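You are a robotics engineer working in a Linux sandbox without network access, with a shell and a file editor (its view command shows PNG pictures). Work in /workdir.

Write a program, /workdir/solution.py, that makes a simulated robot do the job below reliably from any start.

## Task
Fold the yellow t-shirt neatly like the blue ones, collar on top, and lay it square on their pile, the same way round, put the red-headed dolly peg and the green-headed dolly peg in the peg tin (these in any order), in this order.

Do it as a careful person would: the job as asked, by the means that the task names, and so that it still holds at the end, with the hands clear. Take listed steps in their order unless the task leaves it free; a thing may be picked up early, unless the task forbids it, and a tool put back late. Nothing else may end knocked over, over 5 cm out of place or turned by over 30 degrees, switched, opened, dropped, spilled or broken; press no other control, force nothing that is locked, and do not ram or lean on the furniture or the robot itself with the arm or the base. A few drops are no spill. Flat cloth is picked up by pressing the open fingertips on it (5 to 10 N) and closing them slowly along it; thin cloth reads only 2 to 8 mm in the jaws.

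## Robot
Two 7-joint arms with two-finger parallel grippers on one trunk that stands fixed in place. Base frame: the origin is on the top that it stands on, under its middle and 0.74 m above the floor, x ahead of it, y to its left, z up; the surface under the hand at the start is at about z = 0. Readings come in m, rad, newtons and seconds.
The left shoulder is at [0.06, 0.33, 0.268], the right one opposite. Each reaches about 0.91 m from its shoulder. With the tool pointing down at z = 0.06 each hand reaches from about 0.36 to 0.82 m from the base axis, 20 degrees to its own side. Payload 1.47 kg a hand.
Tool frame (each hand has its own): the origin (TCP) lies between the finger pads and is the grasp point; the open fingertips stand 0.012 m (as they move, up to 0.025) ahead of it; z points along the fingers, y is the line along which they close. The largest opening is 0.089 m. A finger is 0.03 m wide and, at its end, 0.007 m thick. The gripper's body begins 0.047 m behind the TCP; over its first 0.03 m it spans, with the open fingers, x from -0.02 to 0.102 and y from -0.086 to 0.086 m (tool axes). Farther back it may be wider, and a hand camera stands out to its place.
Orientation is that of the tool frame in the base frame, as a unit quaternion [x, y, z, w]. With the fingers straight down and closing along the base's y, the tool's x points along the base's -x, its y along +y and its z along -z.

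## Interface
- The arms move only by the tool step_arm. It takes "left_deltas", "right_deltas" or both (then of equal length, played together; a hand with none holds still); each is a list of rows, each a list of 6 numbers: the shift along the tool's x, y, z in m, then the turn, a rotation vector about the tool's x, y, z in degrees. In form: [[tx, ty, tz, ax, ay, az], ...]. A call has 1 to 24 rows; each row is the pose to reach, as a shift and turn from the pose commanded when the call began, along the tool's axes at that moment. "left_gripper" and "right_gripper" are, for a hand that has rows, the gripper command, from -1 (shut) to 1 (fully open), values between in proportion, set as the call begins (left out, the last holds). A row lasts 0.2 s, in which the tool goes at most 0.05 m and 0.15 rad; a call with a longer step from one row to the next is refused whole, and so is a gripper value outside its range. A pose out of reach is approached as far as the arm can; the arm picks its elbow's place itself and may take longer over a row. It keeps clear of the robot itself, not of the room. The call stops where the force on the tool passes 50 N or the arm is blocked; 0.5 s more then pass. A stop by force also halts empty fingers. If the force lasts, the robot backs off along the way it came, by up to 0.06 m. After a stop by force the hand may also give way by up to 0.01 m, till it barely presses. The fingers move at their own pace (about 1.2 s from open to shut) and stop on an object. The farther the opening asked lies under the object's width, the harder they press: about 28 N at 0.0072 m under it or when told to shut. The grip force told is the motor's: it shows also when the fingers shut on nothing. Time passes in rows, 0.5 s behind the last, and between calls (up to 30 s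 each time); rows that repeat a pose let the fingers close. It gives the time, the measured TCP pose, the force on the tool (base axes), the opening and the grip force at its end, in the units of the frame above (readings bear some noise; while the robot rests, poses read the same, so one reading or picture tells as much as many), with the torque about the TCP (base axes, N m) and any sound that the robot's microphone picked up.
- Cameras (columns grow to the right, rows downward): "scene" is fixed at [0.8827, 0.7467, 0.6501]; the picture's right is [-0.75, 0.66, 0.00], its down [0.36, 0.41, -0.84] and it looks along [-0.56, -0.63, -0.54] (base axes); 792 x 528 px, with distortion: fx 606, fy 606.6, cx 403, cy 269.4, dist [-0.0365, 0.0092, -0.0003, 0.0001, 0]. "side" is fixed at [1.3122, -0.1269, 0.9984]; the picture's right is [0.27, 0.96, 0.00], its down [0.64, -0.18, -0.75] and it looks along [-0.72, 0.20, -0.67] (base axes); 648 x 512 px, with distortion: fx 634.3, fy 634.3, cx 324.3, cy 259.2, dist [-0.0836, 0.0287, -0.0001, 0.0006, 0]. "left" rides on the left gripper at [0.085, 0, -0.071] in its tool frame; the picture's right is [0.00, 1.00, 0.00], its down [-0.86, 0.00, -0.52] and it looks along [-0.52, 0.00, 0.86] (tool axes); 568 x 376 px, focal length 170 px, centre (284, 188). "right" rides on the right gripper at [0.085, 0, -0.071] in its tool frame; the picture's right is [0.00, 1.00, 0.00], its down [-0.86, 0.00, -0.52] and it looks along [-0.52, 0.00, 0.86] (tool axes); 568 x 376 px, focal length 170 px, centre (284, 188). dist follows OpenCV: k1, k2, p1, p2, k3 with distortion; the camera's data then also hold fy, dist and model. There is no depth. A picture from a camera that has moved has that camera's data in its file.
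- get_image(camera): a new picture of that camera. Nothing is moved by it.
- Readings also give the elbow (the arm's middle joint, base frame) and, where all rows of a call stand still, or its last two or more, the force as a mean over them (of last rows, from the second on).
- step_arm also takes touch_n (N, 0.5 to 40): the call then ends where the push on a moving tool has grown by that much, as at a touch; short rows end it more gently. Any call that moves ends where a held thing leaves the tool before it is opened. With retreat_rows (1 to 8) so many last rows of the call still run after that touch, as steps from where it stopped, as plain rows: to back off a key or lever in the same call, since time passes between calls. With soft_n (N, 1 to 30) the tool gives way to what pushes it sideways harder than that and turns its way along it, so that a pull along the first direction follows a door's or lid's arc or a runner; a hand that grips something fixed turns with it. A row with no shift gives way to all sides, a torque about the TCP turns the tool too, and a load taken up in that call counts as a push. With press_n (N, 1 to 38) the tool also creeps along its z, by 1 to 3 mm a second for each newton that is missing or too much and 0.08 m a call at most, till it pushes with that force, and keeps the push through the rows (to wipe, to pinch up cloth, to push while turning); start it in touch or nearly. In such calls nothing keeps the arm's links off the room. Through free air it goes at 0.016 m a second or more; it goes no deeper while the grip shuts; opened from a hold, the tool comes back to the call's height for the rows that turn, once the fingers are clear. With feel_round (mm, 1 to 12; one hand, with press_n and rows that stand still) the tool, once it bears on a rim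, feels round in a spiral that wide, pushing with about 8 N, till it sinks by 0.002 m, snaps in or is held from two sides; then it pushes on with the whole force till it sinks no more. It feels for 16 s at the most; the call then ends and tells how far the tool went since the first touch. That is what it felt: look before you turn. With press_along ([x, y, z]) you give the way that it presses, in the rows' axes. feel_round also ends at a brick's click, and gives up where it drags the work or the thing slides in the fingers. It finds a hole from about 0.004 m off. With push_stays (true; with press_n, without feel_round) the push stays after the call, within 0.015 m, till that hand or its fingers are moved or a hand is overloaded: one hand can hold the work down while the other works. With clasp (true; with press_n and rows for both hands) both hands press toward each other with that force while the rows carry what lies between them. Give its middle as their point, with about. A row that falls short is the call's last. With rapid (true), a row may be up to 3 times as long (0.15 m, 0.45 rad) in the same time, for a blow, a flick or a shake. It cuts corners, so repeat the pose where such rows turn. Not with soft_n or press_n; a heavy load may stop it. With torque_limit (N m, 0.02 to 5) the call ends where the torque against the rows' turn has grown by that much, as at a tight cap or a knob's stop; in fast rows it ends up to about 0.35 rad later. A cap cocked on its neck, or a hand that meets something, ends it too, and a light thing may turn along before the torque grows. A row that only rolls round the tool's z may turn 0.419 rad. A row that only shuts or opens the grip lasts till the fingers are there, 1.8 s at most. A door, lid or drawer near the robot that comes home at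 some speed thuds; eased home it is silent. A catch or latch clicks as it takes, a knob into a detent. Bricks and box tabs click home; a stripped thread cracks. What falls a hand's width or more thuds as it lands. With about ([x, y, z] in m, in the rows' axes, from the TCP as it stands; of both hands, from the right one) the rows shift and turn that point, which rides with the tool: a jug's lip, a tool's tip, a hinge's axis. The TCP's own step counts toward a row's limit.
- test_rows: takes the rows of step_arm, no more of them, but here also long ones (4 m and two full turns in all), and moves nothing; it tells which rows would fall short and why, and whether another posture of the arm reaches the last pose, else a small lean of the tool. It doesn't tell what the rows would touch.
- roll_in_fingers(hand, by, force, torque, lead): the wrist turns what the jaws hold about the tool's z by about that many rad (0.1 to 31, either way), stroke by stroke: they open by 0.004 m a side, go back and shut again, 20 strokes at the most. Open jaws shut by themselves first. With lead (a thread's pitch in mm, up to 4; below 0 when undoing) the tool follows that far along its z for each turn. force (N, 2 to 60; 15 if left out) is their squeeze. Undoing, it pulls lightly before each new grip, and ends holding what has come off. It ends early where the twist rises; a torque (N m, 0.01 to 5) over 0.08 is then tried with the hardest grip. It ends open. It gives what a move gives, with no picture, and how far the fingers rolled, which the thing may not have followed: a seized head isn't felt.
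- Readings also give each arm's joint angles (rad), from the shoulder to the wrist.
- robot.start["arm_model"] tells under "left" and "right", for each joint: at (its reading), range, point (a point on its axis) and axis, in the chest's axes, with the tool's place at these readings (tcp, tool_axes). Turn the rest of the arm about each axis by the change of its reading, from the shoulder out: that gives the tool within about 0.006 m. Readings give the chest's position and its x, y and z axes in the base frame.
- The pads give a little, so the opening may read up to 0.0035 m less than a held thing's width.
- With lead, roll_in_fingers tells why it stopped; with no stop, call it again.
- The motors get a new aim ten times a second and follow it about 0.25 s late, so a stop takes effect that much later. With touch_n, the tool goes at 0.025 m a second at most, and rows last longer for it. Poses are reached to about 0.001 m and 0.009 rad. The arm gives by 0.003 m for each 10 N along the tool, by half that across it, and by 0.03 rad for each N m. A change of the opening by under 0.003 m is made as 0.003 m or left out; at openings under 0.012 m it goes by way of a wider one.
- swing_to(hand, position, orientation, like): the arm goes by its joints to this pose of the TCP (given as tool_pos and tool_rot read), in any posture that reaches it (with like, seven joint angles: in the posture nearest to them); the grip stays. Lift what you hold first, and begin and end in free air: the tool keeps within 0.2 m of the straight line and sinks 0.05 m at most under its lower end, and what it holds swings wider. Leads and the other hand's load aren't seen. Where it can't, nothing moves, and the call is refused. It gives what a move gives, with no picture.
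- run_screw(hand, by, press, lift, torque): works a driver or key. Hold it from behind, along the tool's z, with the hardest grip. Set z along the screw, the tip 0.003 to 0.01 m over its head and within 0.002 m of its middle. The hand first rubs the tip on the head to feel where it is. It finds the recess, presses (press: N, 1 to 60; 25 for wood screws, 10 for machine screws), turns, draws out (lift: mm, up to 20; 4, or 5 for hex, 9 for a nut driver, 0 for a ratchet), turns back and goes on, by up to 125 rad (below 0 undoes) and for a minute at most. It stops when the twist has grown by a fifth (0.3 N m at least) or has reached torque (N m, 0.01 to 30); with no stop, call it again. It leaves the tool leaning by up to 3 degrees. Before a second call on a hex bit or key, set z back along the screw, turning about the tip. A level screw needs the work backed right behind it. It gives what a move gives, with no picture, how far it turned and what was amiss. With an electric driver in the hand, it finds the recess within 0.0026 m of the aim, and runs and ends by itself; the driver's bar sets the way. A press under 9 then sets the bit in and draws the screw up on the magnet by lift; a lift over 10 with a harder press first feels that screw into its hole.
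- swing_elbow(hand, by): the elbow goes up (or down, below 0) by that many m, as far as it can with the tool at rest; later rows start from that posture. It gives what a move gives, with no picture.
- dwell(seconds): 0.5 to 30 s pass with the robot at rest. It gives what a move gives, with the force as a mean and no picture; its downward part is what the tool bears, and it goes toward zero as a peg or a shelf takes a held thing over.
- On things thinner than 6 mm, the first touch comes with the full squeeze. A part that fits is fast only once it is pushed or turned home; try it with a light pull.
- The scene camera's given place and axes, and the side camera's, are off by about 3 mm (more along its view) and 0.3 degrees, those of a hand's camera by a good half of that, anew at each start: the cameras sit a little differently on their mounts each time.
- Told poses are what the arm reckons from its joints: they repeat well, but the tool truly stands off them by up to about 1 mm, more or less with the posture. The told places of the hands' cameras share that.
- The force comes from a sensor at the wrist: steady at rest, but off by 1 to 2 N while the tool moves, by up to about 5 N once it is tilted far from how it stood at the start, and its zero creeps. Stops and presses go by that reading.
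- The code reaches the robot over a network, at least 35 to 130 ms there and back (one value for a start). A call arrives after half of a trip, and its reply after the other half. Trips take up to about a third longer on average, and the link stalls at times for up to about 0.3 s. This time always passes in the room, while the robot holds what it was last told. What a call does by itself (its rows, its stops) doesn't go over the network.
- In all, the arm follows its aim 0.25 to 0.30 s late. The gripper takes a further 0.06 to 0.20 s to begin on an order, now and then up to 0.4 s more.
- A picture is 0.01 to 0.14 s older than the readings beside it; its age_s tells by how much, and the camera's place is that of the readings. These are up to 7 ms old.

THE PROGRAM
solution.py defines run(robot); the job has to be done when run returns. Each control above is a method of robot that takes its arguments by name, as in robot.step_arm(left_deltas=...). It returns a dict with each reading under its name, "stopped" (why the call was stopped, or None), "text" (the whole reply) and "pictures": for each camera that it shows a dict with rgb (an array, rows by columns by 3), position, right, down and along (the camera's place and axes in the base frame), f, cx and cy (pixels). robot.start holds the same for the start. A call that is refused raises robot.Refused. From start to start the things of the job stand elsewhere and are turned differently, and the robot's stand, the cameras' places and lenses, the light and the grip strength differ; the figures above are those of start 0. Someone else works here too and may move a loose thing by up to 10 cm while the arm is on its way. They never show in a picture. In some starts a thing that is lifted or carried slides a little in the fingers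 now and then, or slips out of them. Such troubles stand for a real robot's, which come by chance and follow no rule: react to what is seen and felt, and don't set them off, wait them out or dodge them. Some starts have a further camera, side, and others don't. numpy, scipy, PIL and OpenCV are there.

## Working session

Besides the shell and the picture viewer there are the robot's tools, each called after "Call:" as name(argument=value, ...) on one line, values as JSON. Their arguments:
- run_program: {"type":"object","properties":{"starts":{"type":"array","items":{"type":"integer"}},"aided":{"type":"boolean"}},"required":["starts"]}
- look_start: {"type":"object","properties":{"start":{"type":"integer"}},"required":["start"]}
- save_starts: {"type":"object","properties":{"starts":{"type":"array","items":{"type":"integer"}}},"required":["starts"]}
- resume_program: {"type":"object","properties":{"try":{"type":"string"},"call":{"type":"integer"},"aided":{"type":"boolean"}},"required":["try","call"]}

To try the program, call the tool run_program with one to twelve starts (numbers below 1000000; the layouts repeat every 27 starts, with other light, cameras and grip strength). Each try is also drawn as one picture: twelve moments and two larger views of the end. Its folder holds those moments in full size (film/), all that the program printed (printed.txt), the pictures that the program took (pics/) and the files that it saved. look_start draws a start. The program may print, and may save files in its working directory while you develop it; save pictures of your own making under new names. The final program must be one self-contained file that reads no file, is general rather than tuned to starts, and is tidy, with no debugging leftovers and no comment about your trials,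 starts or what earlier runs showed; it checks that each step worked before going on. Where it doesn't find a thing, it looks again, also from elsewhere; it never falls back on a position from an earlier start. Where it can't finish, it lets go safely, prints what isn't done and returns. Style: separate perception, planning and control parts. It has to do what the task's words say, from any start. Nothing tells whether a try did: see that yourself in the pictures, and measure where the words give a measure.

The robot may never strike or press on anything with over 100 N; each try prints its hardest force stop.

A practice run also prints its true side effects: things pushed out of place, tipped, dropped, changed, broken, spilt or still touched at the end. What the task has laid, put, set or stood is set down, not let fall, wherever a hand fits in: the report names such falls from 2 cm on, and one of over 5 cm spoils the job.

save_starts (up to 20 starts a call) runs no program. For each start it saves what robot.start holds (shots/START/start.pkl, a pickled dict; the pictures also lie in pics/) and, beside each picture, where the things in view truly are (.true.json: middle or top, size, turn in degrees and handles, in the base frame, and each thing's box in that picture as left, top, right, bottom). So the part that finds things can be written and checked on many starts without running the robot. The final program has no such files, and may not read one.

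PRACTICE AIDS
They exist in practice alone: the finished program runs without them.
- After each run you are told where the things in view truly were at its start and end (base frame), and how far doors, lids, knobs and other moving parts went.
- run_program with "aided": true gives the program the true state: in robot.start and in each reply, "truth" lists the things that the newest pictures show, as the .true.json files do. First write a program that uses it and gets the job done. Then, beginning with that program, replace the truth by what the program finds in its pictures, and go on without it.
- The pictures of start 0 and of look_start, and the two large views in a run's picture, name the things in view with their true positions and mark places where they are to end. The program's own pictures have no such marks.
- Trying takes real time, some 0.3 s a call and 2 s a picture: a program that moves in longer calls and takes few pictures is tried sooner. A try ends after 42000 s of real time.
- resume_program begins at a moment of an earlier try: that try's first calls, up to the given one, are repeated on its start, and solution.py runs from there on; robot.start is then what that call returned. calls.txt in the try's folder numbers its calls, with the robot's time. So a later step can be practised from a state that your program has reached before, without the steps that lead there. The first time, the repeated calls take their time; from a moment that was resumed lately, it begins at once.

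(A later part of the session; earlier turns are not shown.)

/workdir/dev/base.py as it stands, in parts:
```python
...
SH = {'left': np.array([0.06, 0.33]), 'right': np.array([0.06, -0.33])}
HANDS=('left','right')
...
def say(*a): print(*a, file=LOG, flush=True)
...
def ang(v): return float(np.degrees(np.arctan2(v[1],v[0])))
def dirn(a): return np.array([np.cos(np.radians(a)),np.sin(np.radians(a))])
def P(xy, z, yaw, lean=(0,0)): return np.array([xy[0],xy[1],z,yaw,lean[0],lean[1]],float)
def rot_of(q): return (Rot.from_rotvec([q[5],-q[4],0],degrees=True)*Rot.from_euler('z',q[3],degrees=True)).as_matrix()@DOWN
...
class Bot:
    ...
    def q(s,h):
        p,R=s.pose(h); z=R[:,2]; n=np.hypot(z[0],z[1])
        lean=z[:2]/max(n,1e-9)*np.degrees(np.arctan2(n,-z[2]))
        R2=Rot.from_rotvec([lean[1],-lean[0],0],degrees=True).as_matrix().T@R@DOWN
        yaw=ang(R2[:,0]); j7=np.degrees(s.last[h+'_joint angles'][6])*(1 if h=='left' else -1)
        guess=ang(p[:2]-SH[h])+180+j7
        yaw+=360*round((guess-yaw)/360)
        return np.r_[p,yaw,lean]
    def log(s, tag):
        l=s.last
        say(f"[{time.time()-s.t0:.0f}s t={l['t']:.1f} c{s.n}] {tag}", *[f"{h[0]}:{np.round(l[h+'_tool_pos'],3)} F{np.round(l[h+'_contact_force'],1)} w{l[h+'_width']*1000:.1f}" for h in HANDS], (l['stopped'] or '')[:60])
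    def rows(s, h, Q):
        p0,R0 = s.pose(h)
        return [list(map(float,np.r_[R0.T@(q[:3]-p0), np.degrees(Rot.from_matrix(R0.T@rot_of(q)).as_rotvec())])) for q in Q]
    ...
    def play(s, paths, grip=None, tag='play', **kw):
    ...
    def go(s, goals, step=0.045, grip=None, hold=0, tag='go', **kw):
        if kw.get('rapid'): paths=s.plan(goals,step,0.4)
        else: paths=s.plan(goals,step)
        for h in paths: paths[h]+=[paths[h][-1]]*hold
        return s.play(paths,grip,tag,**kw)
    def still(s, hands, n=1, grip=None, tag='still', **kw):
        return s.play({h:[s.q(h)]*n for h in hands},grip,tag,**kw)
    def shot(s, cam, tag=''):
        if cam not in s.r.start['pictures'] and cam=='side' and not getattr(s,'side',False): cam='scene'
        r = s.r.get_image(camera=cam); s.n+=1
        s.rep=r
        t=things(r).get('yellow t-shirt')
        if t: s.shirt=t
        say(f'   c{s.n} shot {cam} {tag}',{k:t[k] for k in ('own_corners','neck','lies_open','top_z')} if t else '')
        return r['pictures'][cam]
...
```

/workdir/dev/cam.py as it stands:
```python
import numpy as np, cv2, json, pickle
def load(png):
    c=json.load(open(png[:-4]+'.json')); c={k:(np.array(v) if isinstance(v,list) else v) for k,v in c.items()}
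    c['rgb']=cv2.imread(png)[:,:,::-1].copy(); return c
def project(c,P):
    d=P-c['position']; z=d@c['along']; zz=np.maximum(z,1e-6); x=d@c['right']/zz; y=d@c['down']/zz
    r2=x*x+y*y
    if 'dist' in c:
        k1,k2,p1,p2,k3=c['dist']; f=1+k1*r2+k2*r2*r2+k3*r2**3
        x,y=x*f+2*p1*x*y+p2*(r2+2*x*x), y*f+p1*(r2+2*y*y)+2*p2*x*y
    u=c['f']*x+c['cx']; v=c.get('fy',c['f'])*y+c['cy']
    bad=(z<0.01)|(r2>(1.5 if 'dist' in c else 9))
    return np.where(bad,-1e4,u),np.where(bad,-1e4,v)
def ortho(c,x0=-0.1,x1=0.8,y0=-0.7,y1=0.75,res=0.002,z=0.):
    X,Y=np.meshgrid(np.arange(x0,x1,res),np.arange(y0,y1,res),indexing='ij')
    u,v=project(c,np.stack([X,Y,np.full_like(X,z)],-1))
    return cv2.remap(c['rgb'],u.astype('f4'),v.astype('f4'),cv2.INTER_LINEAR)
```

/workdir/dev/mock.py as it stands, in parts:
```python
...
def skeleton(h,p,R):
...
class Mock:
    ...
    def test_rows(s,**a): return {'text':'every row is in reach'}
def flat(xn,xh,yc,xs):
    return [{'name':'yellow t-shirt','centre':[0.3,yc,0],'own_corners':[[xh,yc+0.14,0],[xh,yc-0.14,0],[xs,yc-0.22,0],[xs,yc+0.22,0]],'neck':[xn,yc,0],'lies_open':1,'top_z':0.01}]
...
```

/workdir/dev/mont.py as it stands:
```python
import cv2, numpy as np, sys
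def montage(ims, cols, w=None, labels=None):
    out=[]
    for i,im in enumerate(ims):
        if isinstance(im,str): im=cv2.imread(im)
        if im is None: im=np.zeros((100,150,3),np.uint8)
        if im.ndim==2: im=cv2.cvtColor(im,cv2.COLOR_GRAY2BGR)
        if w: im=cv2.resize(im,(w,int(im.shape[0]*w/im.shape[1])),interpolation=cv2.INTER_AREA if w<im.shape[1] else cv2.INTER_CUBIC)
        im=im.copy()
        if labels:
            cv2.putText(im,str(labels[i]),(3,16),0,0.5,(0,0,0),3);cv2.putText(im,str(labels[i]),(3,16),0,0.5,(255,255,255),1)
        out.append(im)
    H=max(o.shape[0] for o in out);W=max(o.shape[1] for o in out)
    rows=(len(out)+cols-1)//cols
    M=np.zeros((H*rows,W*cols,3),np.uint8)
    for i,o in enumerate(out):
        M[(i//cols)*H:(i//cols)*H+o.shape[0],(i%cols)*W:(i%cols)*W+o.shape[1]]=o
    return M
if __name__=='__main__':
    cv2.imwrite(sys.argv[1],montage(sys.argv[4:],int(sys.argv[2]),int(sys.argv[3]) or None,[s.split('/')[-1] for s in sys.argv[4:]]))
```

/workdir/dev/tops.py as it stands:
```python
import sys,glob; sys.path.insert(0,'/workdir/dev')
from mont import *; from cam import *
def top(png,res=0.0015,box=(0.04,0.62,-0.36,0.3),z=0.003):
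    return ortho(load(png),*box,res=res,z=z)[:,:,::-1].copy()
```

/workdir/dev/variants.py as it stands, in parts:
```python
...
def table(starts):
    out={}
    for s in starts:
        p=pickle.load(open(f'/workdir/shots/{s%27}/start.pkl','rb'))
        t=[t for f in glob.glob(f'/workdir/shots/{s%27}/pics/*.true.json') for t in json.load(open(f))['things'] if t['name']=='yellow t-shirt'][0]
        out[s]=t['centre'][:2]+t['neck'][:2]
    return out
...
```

View /workdir/tmp/a.png

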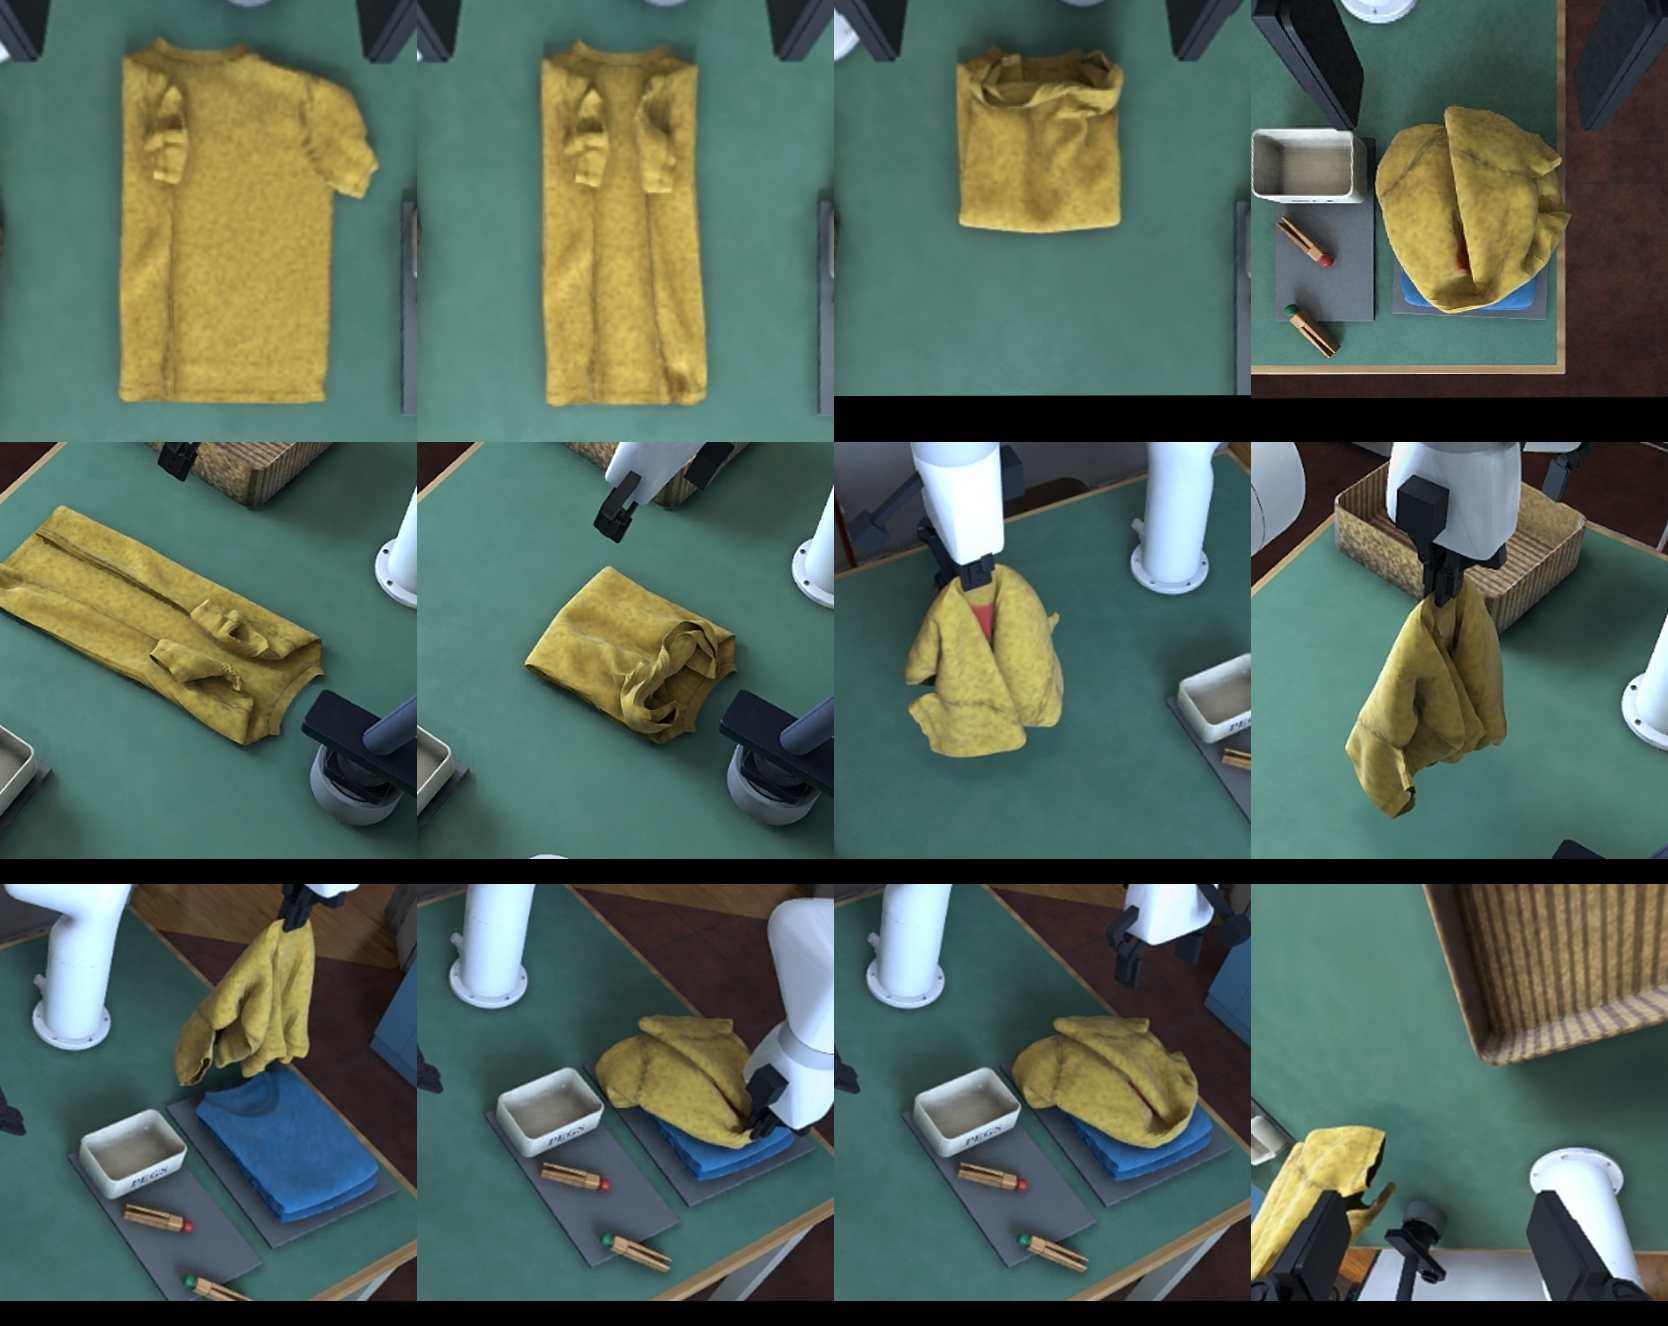

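```bash
cd /workdir
python -c "
import sys; sys.path.insert(0,'dev')
from tops import *
d='runs/007_start26/pics/'
fs=('040_right','041_left','043_right','044_left','070_left','071_right','073_left','074_right','085_left')
ims=[cv2.imread(d+f+'.png')[110:310,154:414] for f in fs]
cv2.imwrite('tmp/a.png',montage(ims,3,460,fs))"
```

```text
(no output)
```

View /workdir/tmp/a.png

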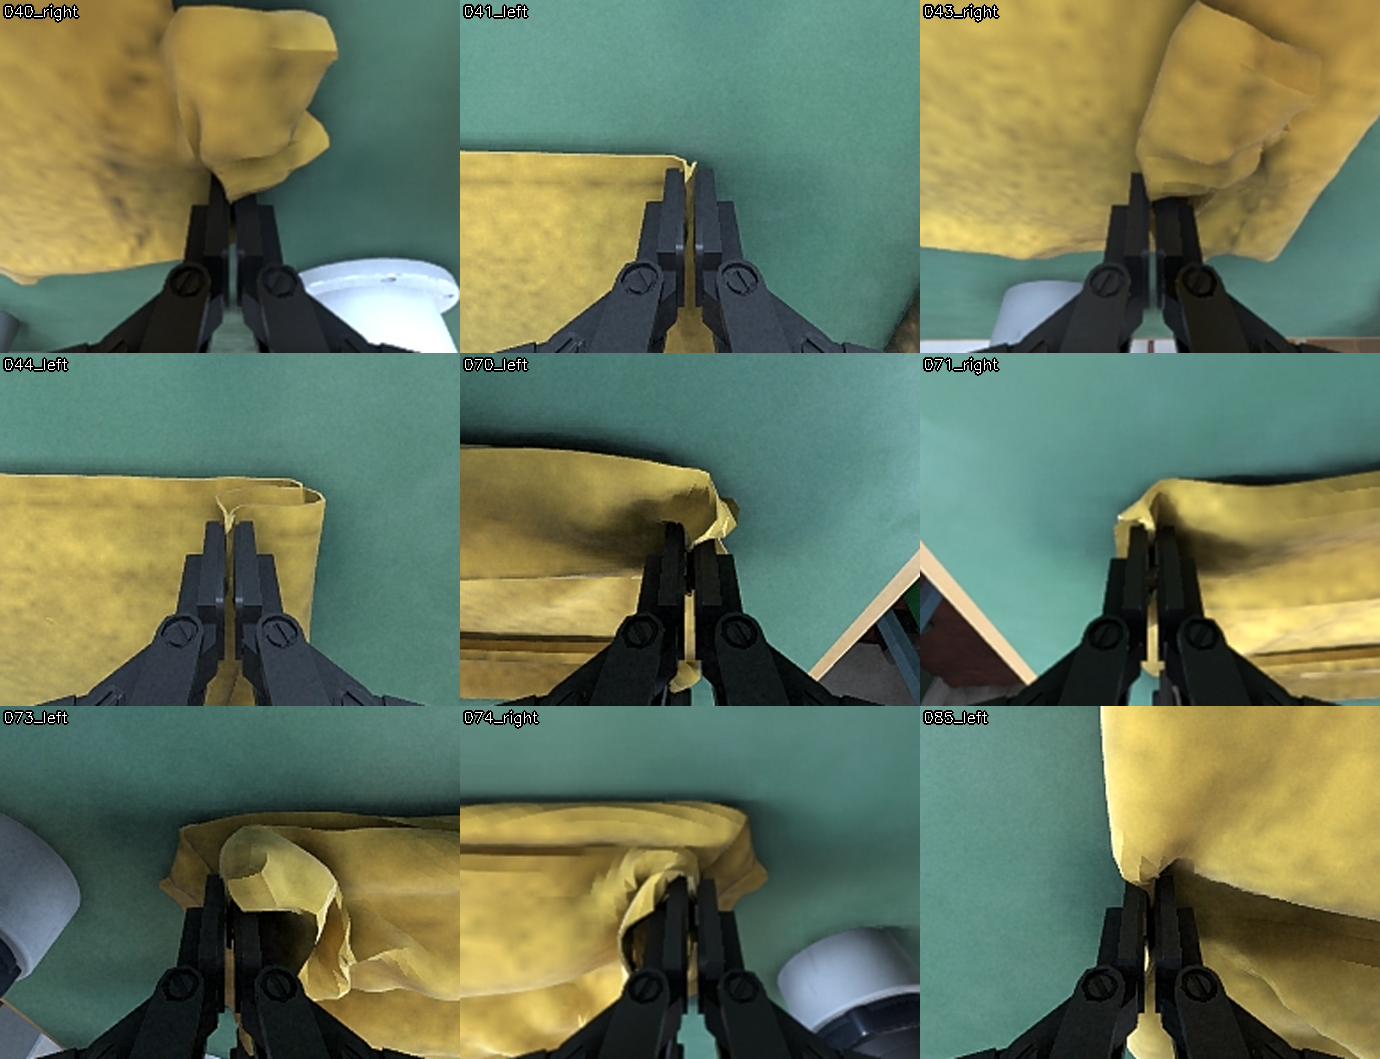

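```bash
cd /workdir; cat > dev/p2.py <<'E'
import re
def run(robot):
    b=Bot(robot)
    b.go({'left':P((0.35,0.6),0.3,270)},step=0.1,rapid=True)
    for yaw in (270,100):
        b.go({'right':P((0.42,0.1),0.3,yaw,30*dirn(55))},step=0.1,rapid=True)
        for bear in (52,68):
          for z in (0.29,0.2,0.1):
            out=[]
            for lean,lb in ((20,bear),(30,bear),(45,bear),(60,bear),(75,bear),(45,30),(60,30)):
                R=np.arange(0.70,0.935,0.01)
                Q=[P(SH['right']+r*dirn(bear),z,yaw,lean*dirn(lb)) for r in R]
                t=robot.test_rows(right_deltas=b.rows('right',Q))['text']
                if not out and z==0.29 and bear==52: say(t)
                m=re.search(r'rows? (\d+)',t)
                out.append((lean,lb,round(R[int(m.group(1))-1]-0.01,2) if m and 'every' not in t else 'all'))
            say(yaw,bear,z,[(a,c,float(d) if d!='all' else d) for a,c,d in out])
        Q=[P(SH['right']+r*dirn(55),0.29,yaw,l*dirn(55)) for r,l in ((0.75,50),(0.86,68))]
        b.go({'right':Q},step=0.04); say(b.last['right_joint angles'],b.last['right_elbow'],b.q('right').round(3))
        b.shot('side');b.shot('scene')
        b.go({'right':P(SH['right']+0.92*dirn(55),0.29,yaw,68*dirn(55))},step=0.01); say(b.last['right_joint angles'],b.last['right_elbow'],b.q('right').round(3),np.linalg.norm(b.q('right')[:2]-SH['right']))
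        b.go({'right':P((0.42,0.445),0.11,yaw,45*dirn(60))},step=0.025); say(b.last['right_joint angles'],b.last['right_elbow'],b.q('right').round(3),np.linalg.norm(b.q('right')[:2]-SH['right']))
        b.shot('side');b.shot('scene')
        b.go({'right':P((0.42,0.1),0.3,yaw,30*dirn(55))},step=0.04)
E
cat dev/base.py dev/p2.py > solution.py
```

```text
(no output)
```

Call:
run_program(starts=[0], aided=true)

```text
start 0: the program ran to its end; ended at 36 s after 103 calls; force stops 0; side effects: none; picture: runs/008_start0/film.png
truly, at the start (base frame, m): yellow t-shirt middle [0.316, -0.126, 0.032], its own corners (two of the hem, then the upper outer ends) [[0.299, -0.049, 0.001], [0.318, -0.119, 0.001], [0.225, -0.19, 0.001], [0.384, -0.06, 0.001]], the middle of its top edge [0.306, -0.213, 0.005], 21% lying open; red-headed dolly peg middle [0.562, 0.356, 0.016], turned 39.0 degrees; peg tin top [0.442, 0.305, 0.012], turned 90.0 degrees; green-headed dolly peg middle [0.612, 0.286, 0.016], turned 4.0 degrees; folded blue t-shirt middle [0.519, 0.51, 0.039], turned 91.0 degrees; folded blue t-shirt middle [0.52, 0.518, 0.018], turned 89.0 degrees; linen board middle [0.52, 0.515, 0.004], turned 90.0 degrees; peg tin middle [0.442, 0.305, 0.031], turned 90.0 degrees; peg board middle [0.52, 0.305, 0.004], turned 90.0 degrees
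truly, at the end (base frame, m): yellow t-shirt middle [0.316, -0.126, 0.032], its own corners (two of the hem, then the upper outer ends) [[0.299, -0.049, 0.001], [0.318, -0.119, 0.001], [0.225, -0.19, 0.001], [0.384, -0.06, 0.001]], the middle of its top edge [0.306, -0.213, 0.005], 21% lying open; red-headed dolly peg middle [0.562, 0.356, 0.016], turned 39.0 degrees; peg tin top [0.442, 0.305, 0.012], turned 90.0 degrees; green-headed dolly peg middle [0.612, 0.286, 0.016], turned 4.0 degrees; folded blue t-shirt middle [0.519, 0.51, 0.039], turned 91.0 degrees; folded blue t-shirt middle [0.52, 0.518, 0.018], turned 89.0 degrees; peg tin middle [0.442, 0.305, 0.031], turned 90.0 degrees; linen board middle [0.52, 0.515, 0.004], turned 90.0 degrees; peg board middle [0.52, 0.305, 0.004], turned 90.0 degrees
```

```bash
cd /workdir; grep -v "shot" runs/008_start0/log.txt | cut -c1-420
```

```text
[6s t=1.6 c1] go l:[0.35 0.6  0.3 ] F[ 0.  -0.1 -0.1] w88.7 r:[ 0.461 -0.036  0.352] F[ 0.   0.  -0.2] w88.7 
[13s t=3.6 c2] go l:[0.35 0.6  0.3 ] F[ 0.1  0.  -0.3] w88.7 r:[0.42  0.099 0.3  ] F[0.8 0.7 0.2] w88.7 
right hand would fall short: row 8, 9, 10, 11, 12, 13, 14, 15, 16, 17, 18, 19, 20, 21, 22, 23, 24 (row 8: the arm is stretched; short by 0.006 m and 0.0 rad; no clear posture reaches the last pose from here)
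270 52 0.29 [(20, 52, 0.76), (30, 52, 0.8), (45, 52, 0.86), (60, 52, 0.89), (75, 52, 0.9), (45, 30, 0.85), (60, 30, 0.88)]
270 52 0.2 [(20, 52, 0.79), (30, 52, 0.83), (45, 52, 0.87), (60, 52, 0.9), (75, 52, 0.9), (45, 30, 0.86), (60, 30, 0.89)]
270 52 0.1 [(20, 52, 0.8), (30, 52, 0.84), (45, 52, 0.87), (60, 52, 0.89), (75, 52, 0.88), (45, 30, 0.86), (60, 30, 0.88)]
270 68 0.29 [(20, 68, 0.76), (30, 68, 0.8), (45, 68, 0.86), (60, 68, 0.89), (75, 68, 0.9), (45, 30, 0.82), (60, 30, 0.69)]
270 68 0.2 [(20, 68, 0.79), (30, 68, 0.83), (45, 68, 0.87), (60, 68, 0.9), (75, 68, 0.9), (45, 30, 0.69), (60, 30, 0.69)]
270 68 0.1 [(20, 68, 0.8), (30, 68, 0.84), (45, 68, 0.87), (60, 68, 0.89), (75, 68, 0.88), (45, 30, 0.69), (60, 30, 0.71)]
[87s t=10.9 c3] go l:[0.35 0.6  0.3 ] F[ 0.1  0.  -0.2] w88.7 r:[0.553 0.375 0.289] F[ 1.7  1.5 -0.8] w88.7 
[0.913, 0.92, 0.021, 1.133, -0.298, -0.101, -0.342] [0.2207, -0.1199, 0.4041] [  0.553   0.375   0.289 270.293  38.717  55.809]
[99s t=12.8 c6] go l:[0.35 0.6  0.3 ] F[-0.1  0.1 -0.1] w88.7 r:[0.579 0.411 0.289] F[ 1.2  1.3 -0.9] w88.7 
   SHORT: ['right hand out of reach, approached as far as the arm can: row 5 (row 5: the arm is stretched; short by 0.006 m and 0.0 rad)', "right joints allow a turn about the tool's z of: [3.84, -2.618]"] [-1.29, -0.321, 0.466, 2.122, 0.148, 1.307, 0.684] [0.941, 1.36, 0.094, 0.337, -0.155, 0.26, -0.545]
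[0.941, 1.36, 0.094, 0.337, -0.155, 0.26, -0.545] [0.2311, -0.087, 0.2779] [  0.579   0.411   0.289 269.707  39.179  55.446] 0.9042354781803245
[107s t=15.6 c7] go l:[0.35 0.6  0.3 ] F[ 0.2 -0.1 -0.2] w88.7 r:[0.419 0.445 0.111] F[ 0.9  1.1 -0.5] w88.7 
[1.185, 1.175, -0.087, 0.913, -0.051, 0.272, -0.349] [0.1732, -0.0631, 0.333] [4.19000e-01 4.45000e-01 1.11000e-01 2.70351e+02 2.24130e+01 3.92310e+01] 0.8545516075697243
[122s t=18.7 c10] go l:[0.35 0.6  0.3 ] F[ 0.1 -0.2 -0.1] w88.7 r:[0.419 0.1   0.3  ] F[1.1 0.9 0. ] w88.7 
[130s t=20.9 c11] go l:[0.35 0.6  0.3 ] F[ 0.3 -0.1 -0.2] w88.7 r:[0.42 0.1  0.3 ] F[ 0.9  0.8 -0.1] w88.7 
right hand would fall short: row 8, 9, 10, 11, 12, 13, 14, 15, 16, 17, 18, 19, 20, 21, 22, 23, 24 (row 8: the arm is stretched; short by 0.007 m and 0.0 rad; no clear posture reaches the last pose from here)
100 52 0.29 [(20, 52, 0.76), (30, 52, 0.8), (45, 52, 0.86), (60, 52, 0.89), (75, 52, 0.9), (45, 30, 0.85), (60, 30, 0.88)]
100 52 0.2 [(20, 52, 0.79), (30, 52, 0.83), (45, 52, 0.87), (60, 52, 0.9), (75, 52, 0.9), (45, 30, 0.86), (60, 30, 0.89)]
100 52 0.1 [(20, 52, 0.8), (30, 52, 0.84), (45, 52, 0.87), (60, 52, 0.89), (75, 52, 0.88), (45, 30, 0.86), (60, 30, 0.88)]
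100 68 0.29 [(20, 68, 0.76), (30, 68, 0.81), (45, 68, 0.86), (60, 68, 0.89), (75, 68, 0.9), (45, 30, 0.81), (60, 30, 0.69)]
100 68 0.2 [(20, 68, 0.79), (30, 68, 0.83), (45, 68, 0.87), (60, 68, 0.9), (75, 68, 0.9), (45, 30, 0.69), (60, 30, 0.69)]
100 68 0.1 [(20, 68, 0.8), (30, 68, 0.84), (45, 68, 0.87), (60, 68, 0.89), (75, 68, 0.88), (45, 30, 0.69), (60, 30, 0.69)]
[196s t=28.4 c12] go l:[0.35 0.6  0.3 ] F[0. 0. 0.] w88.7 r:[0.553 0.375 0.289] F[ 1.1  1.3 -1. ] w88.7 
[0.944, 0.916, 0.017, 1.145, -0.056, -0.101, 2.395] [0.2139, -0.115, 0.4049] [  0.553   0.375   0.289 100.265  38.592  55.693]
[205s t=30.3 c15] go l:[0.35 0.6  0.3 ] F[ 0.   0.  -0.1] w88.7 r:[0.578 0.411 0.29 ] F[ 1.3  1.3 -0.6] w88.7 
   SHORT: ['right hand out of reach, approached as far as the arm can: row 5 (row 5: the arm is stretched; short by 0.005 m and 0.0 rad)', "right joints allow a turn about the tool's z of: [0.873, -5.585]"] [-1.29, -0.321, 0.466, 2.122, 0.148, 1.307, 0.684] [0.955, 1.292, 0.017, 0.463, -0.035, 0.199, 2.375]
[0.955, 1.292, 0.017, 0.463, -0.035, 0.199, 2.375] [0.2299, -0.088, 0.298] [ 0.578  0.411  0.29  99.893 39.212 55.716] 0.9043583913471474
[211s t=33.0 c16] go l:[0.35 0.6  0.3 ] F[ 0.2  0.1 -0.1] w88.7 r:[0.42  0.444 0.11 ] F[ 1.1  1.  -0.2] w88.7 
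[1.192, 1.175, -0.103, 0.916, -0.045, 0.272, 2.63] [0.172, -0.062, 0.3331] [ 0.42   0.444  0.11  99.753 22.808 38.928] 0.8542472768466985
[225s t=36.0 c19] go l:[0.35 0.6  0.3 ] F[0. 0. 0.] w88.7 r:[0.422 0.1   0.3  ] F[0.8 0.6 0. ] w88.7 
```

```bash
cd /workdir
cat > dev/perc.py <<'E'
CELL=0.002
def project(cam, points):
    d=points-np.asarray(cam['position']); depth=d@np.asarray(cam['along']); safe=np.maximum(depth,1e-6)
    u=cam['f']*(d@np.asarray(cam['right']))/safe+cam['cx']; v=cam['f']*(d@np.asarray(cam['down']))/safe+cam['cy']
    return np.where(depth>0.01,u,-1e4),np.where(depth>0.01,v,-1e4)
def chroma(rgb):
    x=np.log(cv2.GaussianBlur(rgb.astype('f4'),(0,0),0.8)+4)
    return np.dstack([x[...,0]-x[...,1],x[...,2]-x[...,1]])
XS,YS=np.arange(0.0,0.8,CELL),np.arange(-0.65,0.75,CELL)
GRID=np.dstack(np.meshgrid(XS,YS,indexing='ij'))
def rectify(cam,image,z,fill=0):
    u,v=project(cam,np.dstack([GRID,np.full(GRID.shape[:2],z)]))
    return cv2.remap(image,u.astype('f4'),v.astype('f4'),cv2.INTER_LINEAR,borderValue=fill)
def table_colour(cam):
    c=rectify(cam,chroma(cam['rgb']),0).reshape(-1,2)
    g=c[(c[:,0]<-0.15)&(c[:,1]<0.06)&(c[:,1]>-0.3)]
    return np.median(g,0)
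def cloth_points(cam,z,table):
    c=rectify(cam,chroma(cam['rgb'])-table.astype('f4'),z)
    sure=((c[...,1]<-0.43)&(c[...,0]>0.25)).astype('u1')
    sure=cv2.morphologyEx(sure,cv2.MORPH_OPEN,np.ones((5,5),'u1'))
    n,lab,st,_=cv2.connectedComponentsWithStats(sure)
    core=(lab==1+np.argmax(st[1:,4])).astype('u1')
    m=(cv2.dilate(core,np.ones((5,5),'u1'))>0)&(c[...,1]<-0.33)|(core>0)
    from scipy.ndimage import binary_fill_holes
    return GRID[binary_fill_holes(m)]
def left_of(u): return np.array([-u[1],u[0]])
def extent(pts,origin,u,half=0.012):
    d=pts-origin; s=d[np.abs(d@left_of(u))<half]@u
    return float(np.percentile(s,99.5)) if len(s) else 0.0
def box(pts,hint,spread=30):
    best=None
    for a in np.arange(ang(hint)-spread,ang(hint)+spread,0.5):
        u=dirn(a); lo,hi=np.percentile(pts[::3]@np.array([u,left_of(u)]).T,[1.5,98.5],axis=0)
        if best is None or np.prod(hi-lo)<best[0]: best=(np.prod(hi-lo),u,lo,hi)
    _,u,lo,hi=best; m=(lo+hi)/2
    return m[0]*u+m[1]*left_of(u),u,(hi-lo)/0.97
E
cat > tmp/t.py <<'E'
import sys; sys.path.insert(0,'/workdir/dev'); import os; os.chdir('/workdir/tmp')
from cam import load; from mont import montage
exec(open('../dev/base.py').read()); exec(open('../dev/perc.py').read())
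ims=[]
for f,z in (('007_start26/pics/063_right.png',0.01),('007_start26/pics/078_right.png',0.015),('006_start0/pics/031_right.png',0.003),('006_start1/pics/030_right.png',0.003)):
    c=load('../runs/'+f); t=table_colour(c); p=cloth_points(c,z,t); print(t,box(p,(1,0)))
    im=rectify(c,c['rgb'],z)[:,:,::-1].copy(); m=np.zeros(im.shape[:2],'u1'); m[np.round(p[:,0]/CELL).astype(int),np.round((p[:,1]+0.65)/CELL).astype(int)]=1
    im=cv2.resize(im,None,fx=2,fy=2); cs,_=cv2.findContours(cv2.resize(m,None,fx=2,fy=2,interpolation=0),0,1); cv2.drawContours(im,cs,-1,(255,0,255),1); ims.append(im[40:600,330:860])
cv2.imwrite('a.png',montage(ims,4,380))
E
python tmp/t.py
```

```text
[-0.3863247  -0.07569908] (array([ 0.32389773, -0.05551468]), array([0.99939083, 0.0348995 ]), array([0.41858841, 0.18545824]))
[-0.38783222 -0.07716153] (array([ 0.221, -0.054]), array([1., 0.]), array([0.20412371, 0.18556701]))
[-0.26354527 -0.16828859] (array([ 0.33105974, -0.01898589]), array([0.9961947 , 0.08715574]), array([0.40053273, 0.36447759]))
[-0.4779725  -0.05054531] (array([ 0.32443592, -0.11570776]), array([ 0.99862953, -0.05233596]), array([0.41199506, 0.35851028]))
```

View /workdir/tmp/a.png

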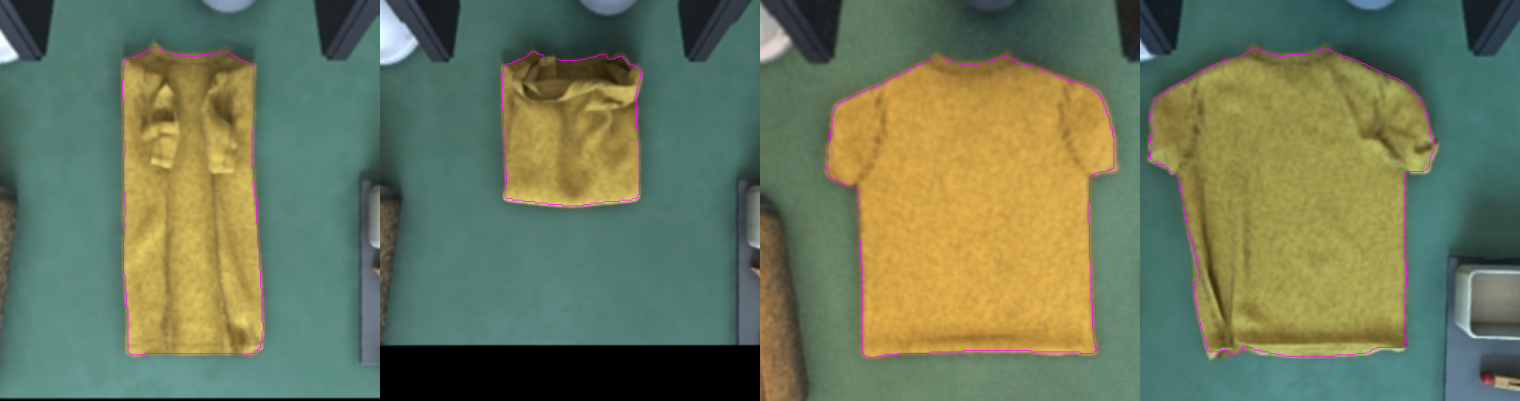

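```bash
cd /workdir; cat > tmp/t.py <<'E'
import sys; sys.path.insert(0,'/workdir/dev'); import os; os.chdir('/workdir/tmp')
exec(open('../dev/base.py').read()); import mock
def clear(ql,qr):
    A,Da=mock.skeleton('left',ql[:3],rot_of(ql)); B,Db=mock.skeleton('right',qr[:3],rot_of(qr))
    return min(np.linalg.norm(p-q)-r-t for p,r in A for q,t in B),Da,Db
def pair(m,z,phi,v,spread=0,half=0.07):
    e=dirn(90+phi)
    return P(m+half*e,z,270+phi,-v*e+(0,-spread)),P(m-half*e,z,90+phi,v*e+(0,spread))
for phi in (90,-90,75):
  for v in (10,15,20,25):
    print(phi,v,[' '.join('%.3f'%clear(*pair(np.array([x,y]),z,phi,v,sp))[0] for x in (0.35,0.42)) for y,z,sp in ((-0.2,0.28,0),(-0.2,0.28,15),(-0.1,0.28,0),(-0.1,0.28,15),(-0.05,0.04,0),(0.03,0.04,0),(0.1,0.04,0),(0.03,0.3,0),(0.03,0.3,15))])
E
python tmp/t.py
```

```text
90 10 ['-0.028 -0.036', '0.061 0.056', '0.010 -0.004', '0.067 0.067', '0.049 0.037', '0.050 0.048', '0.050 0.050', '0.048 0.033', '0.067 0.067']
90 15 ['-0.019 -0.030', '0.068 0.062', '0.028 0.011', '0.084 0.084', '0.070 0.063', '0.070 0.070', '0.070 0.070', '0.070 0.057', '0.084 0.084']
90 20 ['-0.007 -0.022', '0.075 0.068', '0.045 0.027', '0.096 0.096', '0.091 0.090', '0.091 0.091', '0.091 0.091', '0.091 0.073', '0.096 0.096']
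90 25 ['0.006 -0.012', '0.081 0.073', '0.058 0.038', '0.096 0.096', '0.096 0.096', '0.096 0.096', '0.096 0.096', '0.096 0.073', '0.096 0.096']
-90 10 ['0.050 0.050', '0.067 0.067', '0.050 0.050', '0.067 0.067', '0.050 0.050', '0.050 0.040', '0.042 0.030', '0.032 0.017', '0.067 0.067']
-90 15 ['0.070 0.070', '0.084 0.084', '0.070 0.070', '0.084 0.084', '0.070 0.070', '0.070 0.066', '0.070 0.056', '0.055 0.037', '0.084 0.084']
-90 20 ['0.091 0.091', '0.096 0.096', '0.091 0.073', '0.096 0.096', '0.091 0.091', '0.091 0.091', '0.091 0.082', '0.071 0.055', '0.096 0.096']
-90 25 ['0.096 0.096', '0.096 0.096', '0.096 0.085', '0.096 0.096', '0.096 0.096', '0.096 0.096', '0.096 0.096', '0.089 0.068', '0.096 0.096']
75 10 ['0.008 0.001', '0.079 0.079', '0.049 0.037', '0.079 0.079', '0.050 0.050', '0.050 0.050', '0.050 0.050', '0.050 0.050', '0.079 0.079']
75 15 ['0.026 0.017', '0.096 0.096', '0.070 0.060', '0.096 0.096', '0.070 0.070', '0.070 0.070', '0.070 0.070', '0.070 0.070', '0.096 0.096']
75 20 ['0.043 0.034', '0.096 0.096', '0.091 0.079', '0.096 0.096', '0.091 0.091', '0.091 0.091', '0.091 0.091', '0.091 0.091', '0.096 0.096']
75 25 ['0.055 0.045', '0.096 0.096', '0.096 0.096', '0.096 0.096', '0.096 0.096', '0.096 0.096', '0.096 0.096', '0.096 0.096', '0.096 0.096']
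```

```bash
cd /workdir; cat > dev/e6.py <<'E'
def pinch(b,G,w,force=7):
    b.go({h:G[h]+[0,0,0.1,0,0,0] for h in G},grip=w,step=0.1,rapid=True)
    b.go(G,grip=w,tag='approach',step=0.035)
    b.still(list(G),3,press_n=force,tag='press')
    b.still(list(G),3,grip=0,tag='close')
    for h in G: b.shot(h,'held')
def look(b,x,yc,tag,z=0.34,zc=0.015):
    b.go({'right':P((x,yc),z,180,(15,0)),'left':P((0.35,yc+0.33),0.25,180)},grip=0.089,step=0.1,rapid=True,tag='look')
    c=b.shot('right',tag); b.shot('scene',tag); b.shot('side',tag)
    return cloth_points(c,zc,table_colour(c))
def release(b,hands,w,sweep=(0,0),rise=0.09):
    s=np.r_[sweep,0,0,0,0]; up=np.array([0,0,rise,0,0,0])
    n=3 if np.any(s) else 0
    b.play({h:[b.q(h)]*3+[b.q(h)+s*k/3 for k in range(1,n+1)]+[b.q(h)+s+up*k/3 for k in (1,2,3)] for h in hands},grip=w,tag='release')
def reach(t,z):
    t=np.radians(t); return np.sqrt(0.638**2-(z+0.247*np.cos(t)-0.076*np.sin(t)-0.268)**2)+0.247*np.sin(t)+0.076*np.cos(t)
def fit(h,q):
    r=q[:2]-SH[h]; d=np.linalg.norm(r); r=r/d; q=q.copy(); t0=q[4:]@r; t=t0
    while t<65 and reach(t,q[2])<d: t+=1
    if t>t0: q[4:]=t*r+(q[4:]-t0*r)*max(0,1-(t-t0)/15)
    return q
def pair(mid,a,z,half,yaw,v,spread=0):
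    n=dirn(a)
    return {'left':fit('left',P(mid+half*n,z,yaw,-v[0]*n+(0,-spread))),'right':fit('right',P(mid-half*n,z,yaw,v[1]*n+(0,spread)))}
def chain(L): return {h:[p[h] for p in L] for h in HANDS}
def collar_grip(pts,hint,w,half=0.07):
    c,u,size=box(pts,hint); e=left_of(u); say('box',c,u,size)
    ends=[extent(pts,c+s*half*e,u) for s in (1,-1)]; back=np.mean([extent(pts,c+s*0.05*e,-u) for s in (1,-1)])
    g=np.mean(ends)-w/2+0.002; say('ends',ends,back,'len',back+extent(pts,c,u,0.07))
    return c+g*u,u,g-w/2+back
LAY=((0,0.25),(0.03,0.21),(0.3,0.175),(0.65,0.115),(0.93,0.055),(1,0.04))
def carry(b,pts,hint,side,v,yaw0,fold,u2,zs,high,w=0.04):
    g,u,D=collar_grip(pts,hint,w); a0=ang(u)+90*side; a1=a0+(ang(u2)-ang(u)+180)%360-180; half=0.07
    yaw=lambda a:a+yaw0
    pinch(b,pair(g,a0,0.036,half,yaw(a0),v),w)
    half+=0.002; sp=lambda a,z:15*abs(np.cos(np.radians(a)))*min(1,z/0.25)
    L=[pair(g-(1-k)*D*u,a0,z,half,yaw(a0),v,sp(a0,z)) for k,z in ((0.85,0.1),(0.45,0.2),(0.2,high))]
    m0=g-0.8*D*u
    b.go(chain(L),step=0.035,tag='lift'); b.shot('scene','hang'); b.shot('side','hang')
    L=[]
    for k in np.linspace(0,1,7)[1:]:
        a=a0+(a1-a0)*min(1,k*(1.5 if zs else 1)); L.append(pair(m0+(fold-m0)*k,a,high,half,yaw(a),v,sp(a,high)))
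    b.go(chain(L),step=0.035,tag='turn'); b.shot('scene','hang'); b.shot('side','hang')
    b.go(chain([pair(fold+k*D*u2,a1,zs+z,half,yaw(a1),v,sp(a1,z)) for k,z in LAY]),step=0.025,tag='lay')
    for c in ('left','right','scene','side'): b.shot(c,'laid')
    release(b,HANDS,w)
def run(robot):
    b=Bot(robot); b.side=True; yc=-0.055
    c=b.shot('right'); pts=cloth_points(c,0.01,table_colour(c))
    c,u,size=box(pts,(1,0)); e=left_of(u); w=0.035; half=0.072
    top=np.mean([extent(pts,c+s*half*e,-u) for s in (1,-1)]); hem=np.mean([extent(pts,c+s*0.06*e,u) for s in (1,-1)]); say(c,u,top,hem)
    g=c-(top-w/2+0.003)*u; end=c+(hem+0.012-w/2-w)*u; r=np.linalg.norm(end-g)/2; a=ang(e)
    def two(m,z,l,k): return {'left':P(m+half*e,z,a+180-8+16*k,-6*e+l*u),'right':P(m-half*e,z,a+8-16*k,6*e+l*u)}
    G=two(g,0.034,0,0); G={h:G[h]+[0,0,0,0,0,0] for h in G}
    pinch(b,G,w)
    b.go(chain([two(g+(end-g)*k,0.032+zz*r+dz,l,k) for k,zz,dz,l in ((0.2,0.55,0,0),(0.5,0.9,0.003,0),(0.8,0.55,0.012,-10),(1,0,0.02,-15),(1,0,0.008,-15))]),step=0.035,tag='fold')
    for cam in ('left','right','scene','side'): b.shot(cam,'laid')
    release(b,HANDS,0.03,0.045*u)
    pts=look(b,0.38,yc,'over',0.3)
    carry(b,pts,(1,0),1,(20,12),0,np.array([0.36,yc-0.12]),np.array([0,1.]),0,0.29)
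    pts=look(b,0.32,yc,'quarter',0.3)
    px,py=0.413,0.46
    carry(b,pts,(0,1),-1,(12,22),180,np.array([px+0.113,py]),np.array([-1.,0]),0.05,0.32)
    b.go({'right':P((0.35,0.05),0.25,200,(10,40)),'left':P((px-0.03,py),0.28,180,(15,0))},grip=0.089,step=0.1,rapid=True)
    b.shot('left','end'); b.shot('right','end'); b.shot('side'); say(b.shirt)
E
cat dev/base.py dev/perc.py dev/e6.py > solution.py
cat > tmp/t.py <<'E'
import sys; sys.path.insert(0,'/workdir/dev'); import os; os.chdir('/workdir/tmp/dry')
from mock import *
g={}; exec(compile(open('/workdir/solution.py').read(),'s','exec'),g)
def rect(x0,x1,y0,y1): return np.dstack(np.meshgrid(np.arange(x0,x1,.002),np.arange(y0,y1,.002))).reshape(-1,2)
S=iter([rect(.115,.535,-.148,.04),rect(.33,.545,-.148,.04),rect(.27,.455,-.175,.04)])
g['cloth_points']=lambda *a: next(S); g['table_colour']=lambda c:0
m=Mock(26,lambda s: flat(0.1,0.53,-0.05,0.22)); g['run'](m); print(m.st['t'])
E
python tmp/t.py; grep -v shot tmp/dry/log.txt | cut -c1-150
```

```text
  call 1: clearance 0.038 row 13 {'left j7'} {'left': array([0.13, 0.02, 0.13]), 'right': array([ 0.13, -0.13,  0.13])}
  call 2: clearance 0.038 row 1 {'left j7'} {'left': array([0.13, 0.02, 0.03]), 'right': array([ 0.13, -0.13,  0.03])}
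  call 3: clearance 0.038 row 0 {'left j7'} {'left': array([0.13, 0.02, 0.03]), 'right': array([ 0.13, -0.13,  0.03])}
  call 4: clearance 0.038 row 0 {'left j7'} {'left': array([0.13, 0.02, 0.03]), 'right': array([ 0.13, -0.13,  0.03])}
  call 5: clearance 0.037 row 7 {'left j7'} {'left': array([0.49, 0.02, 0.04]), 'right': array([ 0.49, -0.13,  0.04])}
  call 16: clearance 0.016 row 0 set() {'left': array([0.35, 0.28, 0.25]), 'right': array([ 0.32, -0.06,  0.3 ])}
  call 22: clearance 0.029 row 15 {'right far'} {'left': array([0.53, 0.53, 0.32]), 'right': array([0.53, 0.39, 0.32])}
  call 23: clearance 0.029 row 13 {'right far'} {'left': array([0.35, 0.53, 0.09]), 'right': array([0.35, 0.39, 0.09])}
52.600000000000016
[ 0.325 -0.055] [1. 0.] 0.20800000000000018 0.20800000000000018
[0s t=3.4 c2] go l:[0.132 0.017 0.134] F[0. 0. 0.] w35.0 r:[ 0.132 -0.127  0.134] F[0. 0. 0.] w35.0 
[0s t=4.6 c3] approach l:[0.132 0.017 0.034] F[0. 0. 0.] w35.0 r:[ 0.132 -0.127  0.034] F[0. 0. 0.] w35.0 
[0s t=5.8 c4] press l:[0.132 0.017 0.034] F[0. 0. 0.] w35.0 r:[ 0.132 -0.127  0.034] F[0. 0. 0.] w35.0 
[0s t=7.0 c5] close l:[0.132 0.017 0.034] F[0. 0. 0.] w4.0 r:[ 0.132 -0.127  0.034] F[0. 0. 0.] w4.0 
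[0s t=11.0 c8] fold l:[0.493 0.017 0.04 ] F[0. 0. 0.] w4.0 r:[ 0.493 -0.127  0.04 ] F[0. 0. 0.] w4.0 
[0s t=13.4 c13] release l:[0.538 0.017 0.13 ] F[0. 0. 0.] w30.0 r:[ 0.538 -0.127  0.13 ] F[0. 0. 0.] w30.0 
[0s t=15.2 c14] look l:[0.35  0.275 0.25 ] F[0. 0. 0.] w89.0 r:[ 0.38  -0.055  0.3  ] F[0. 0. 0.] w89.0 
box [ 0.435 -0.055] [0.99939083 0.0348995 ] [0.21575204 0.18793671]
ends [0.1114477598875297, 0.10656183034917958] 0.10500723181027831 len 0.21418957153435106
[0s t=16.8 c18] go l:[0.524 0.018 0.136] F[0. 0. 0.] w40.0 r:[ 0.528 -0.122  0.136] F[0. 0. 0.] w40.0 
[0s t=18.0 c19] approach l:[0.524 0.018 0.036] F[0. 0. 0.] w40.0 r:[ 0.528 -0.122  0.036] F[0. 0. 0.] w40.0 
[0s t=19.2 c20] press l:[0.524 0.018 0.036] F[0. 0. 0.] w40.0 r:[ 0.528 -0.122  0.036] F[0. 0. 0.] w40.0 
[0s t=20.4 c21] close l:[0.524 0.018 0.036] F[0. 0. 0.] w4.0 r:[ 0.528 -0.122  0.036] F[0. 0. 0.] w4.0 
[0s t=22.8 c24] lift l:[0.383 0.015 0.29 ] F[0. 0. 0.] w4.0 r:[ 0.388 -0.129  0.29 ] F[0. 0. 0.] w4.0 
[0s t=26.0 c27] turn l:[ 0.288 -0.175  0.29 ] F[0. 0. 0.] w4.0 r:[ 0.432 -0.175  0.29 ] F[0. 0. 0.] w4.0 
[0s t=29.8 c30] lay l:[0.288 0.001 0.04 ] F[0. 0. 0.] w4.0 r:[0.432 0.001 0.04 ] F[0. 0. 0.] w4.0 
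[0s t=31.6 c35] release l:[0.288 0.001 0.13 ] F[0. 0. 0.] w40.0 r:[0.432 0.001 0.13 ] F[0. 0. 0.] w40.0 
[0s t=33.0 c36] look l:[0.35  0.275 0.25 ] F[0. 0. 0.] w89.0 r:[ 0.32  -0.055  0.3  ] F[0. 0. 0.] w89.0 
box [ 0.36  -0.068] [0.01745241 0.9998477 ] [0.21559397 0.18577588]
ends [0.10574545514500872, 0.10818879204622842] 0.10696712359561852 len 0.21385326802536808
[0s t=34.2 c40] go l:[0.432 0.02  0.136] F[0. 0. 0.] w40.0 r:[0.292 0.022 0.136] F[0. 0. 0.] w40.0 
[0s t=35.4 c41] approach l:[0.432 0.02  0.036] F[0. 0. 0.] w40.0 r:[0.292 0.022 0.036] F[0. 0. 0.] w40.0 
[0s t=36.6 c42] press l:[0.432 0.02  0.036] F[0. 0. 0.] w40.0 r:[0.292 0.022 0.036] F[0. 0. 0.] w40.0 
[0s t=37.8 c43] close l:[0.432 0.02  0.036] F[0. 0. 0.] w4.0 r:[0.292 0.022 0.036] F[0. 0. 0.] w4.0 
[0s t=40.4 c46] lift l:[ 0.431 -0.121  0.32 ] F[0. 0. 0.] w4.0 r:[ 0.287 -0.119  0.32 ] F[0. 0. 0.] w4.0 
[0s t=45.6 c49] turn l:[0.526 0.532 0.32 ] F[0. 0. 0.] w4.0 r:[0.526 0.388 0.32 ] F[0. 0. 0.] w4.0 
[0s t=49.2 c52] lay l:[0.35  0.532 0.09 ] F[0. 0. 0.] w4.0 r:[0.35  0.388 0.09 ] F[0. 0. 0.] w4.0 
[0s t=51.0 c57] release l:[0.35  0.532 0.18 ] F[0. 0. 0.] w40.0 r:[0.35  0.388 0.18 ] F[0. 0. 0.] w40.0 
[0s t=52.6 c58] go l:[0.383 0.46  0.28 ] F[0. 0. 0.] w89.0 r:[0.35 0.05 0.25] F[0. 0. 0.] w89.0 
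{'name': 'yellow t-shirt', 'centre': [0.3, -0.05, 0], 'own_corners': [[0.53, 0.09000000000000001, 0], [0.53, -0.19, 0], [0.22, -0.27, 0], [0.22, 0.169
```

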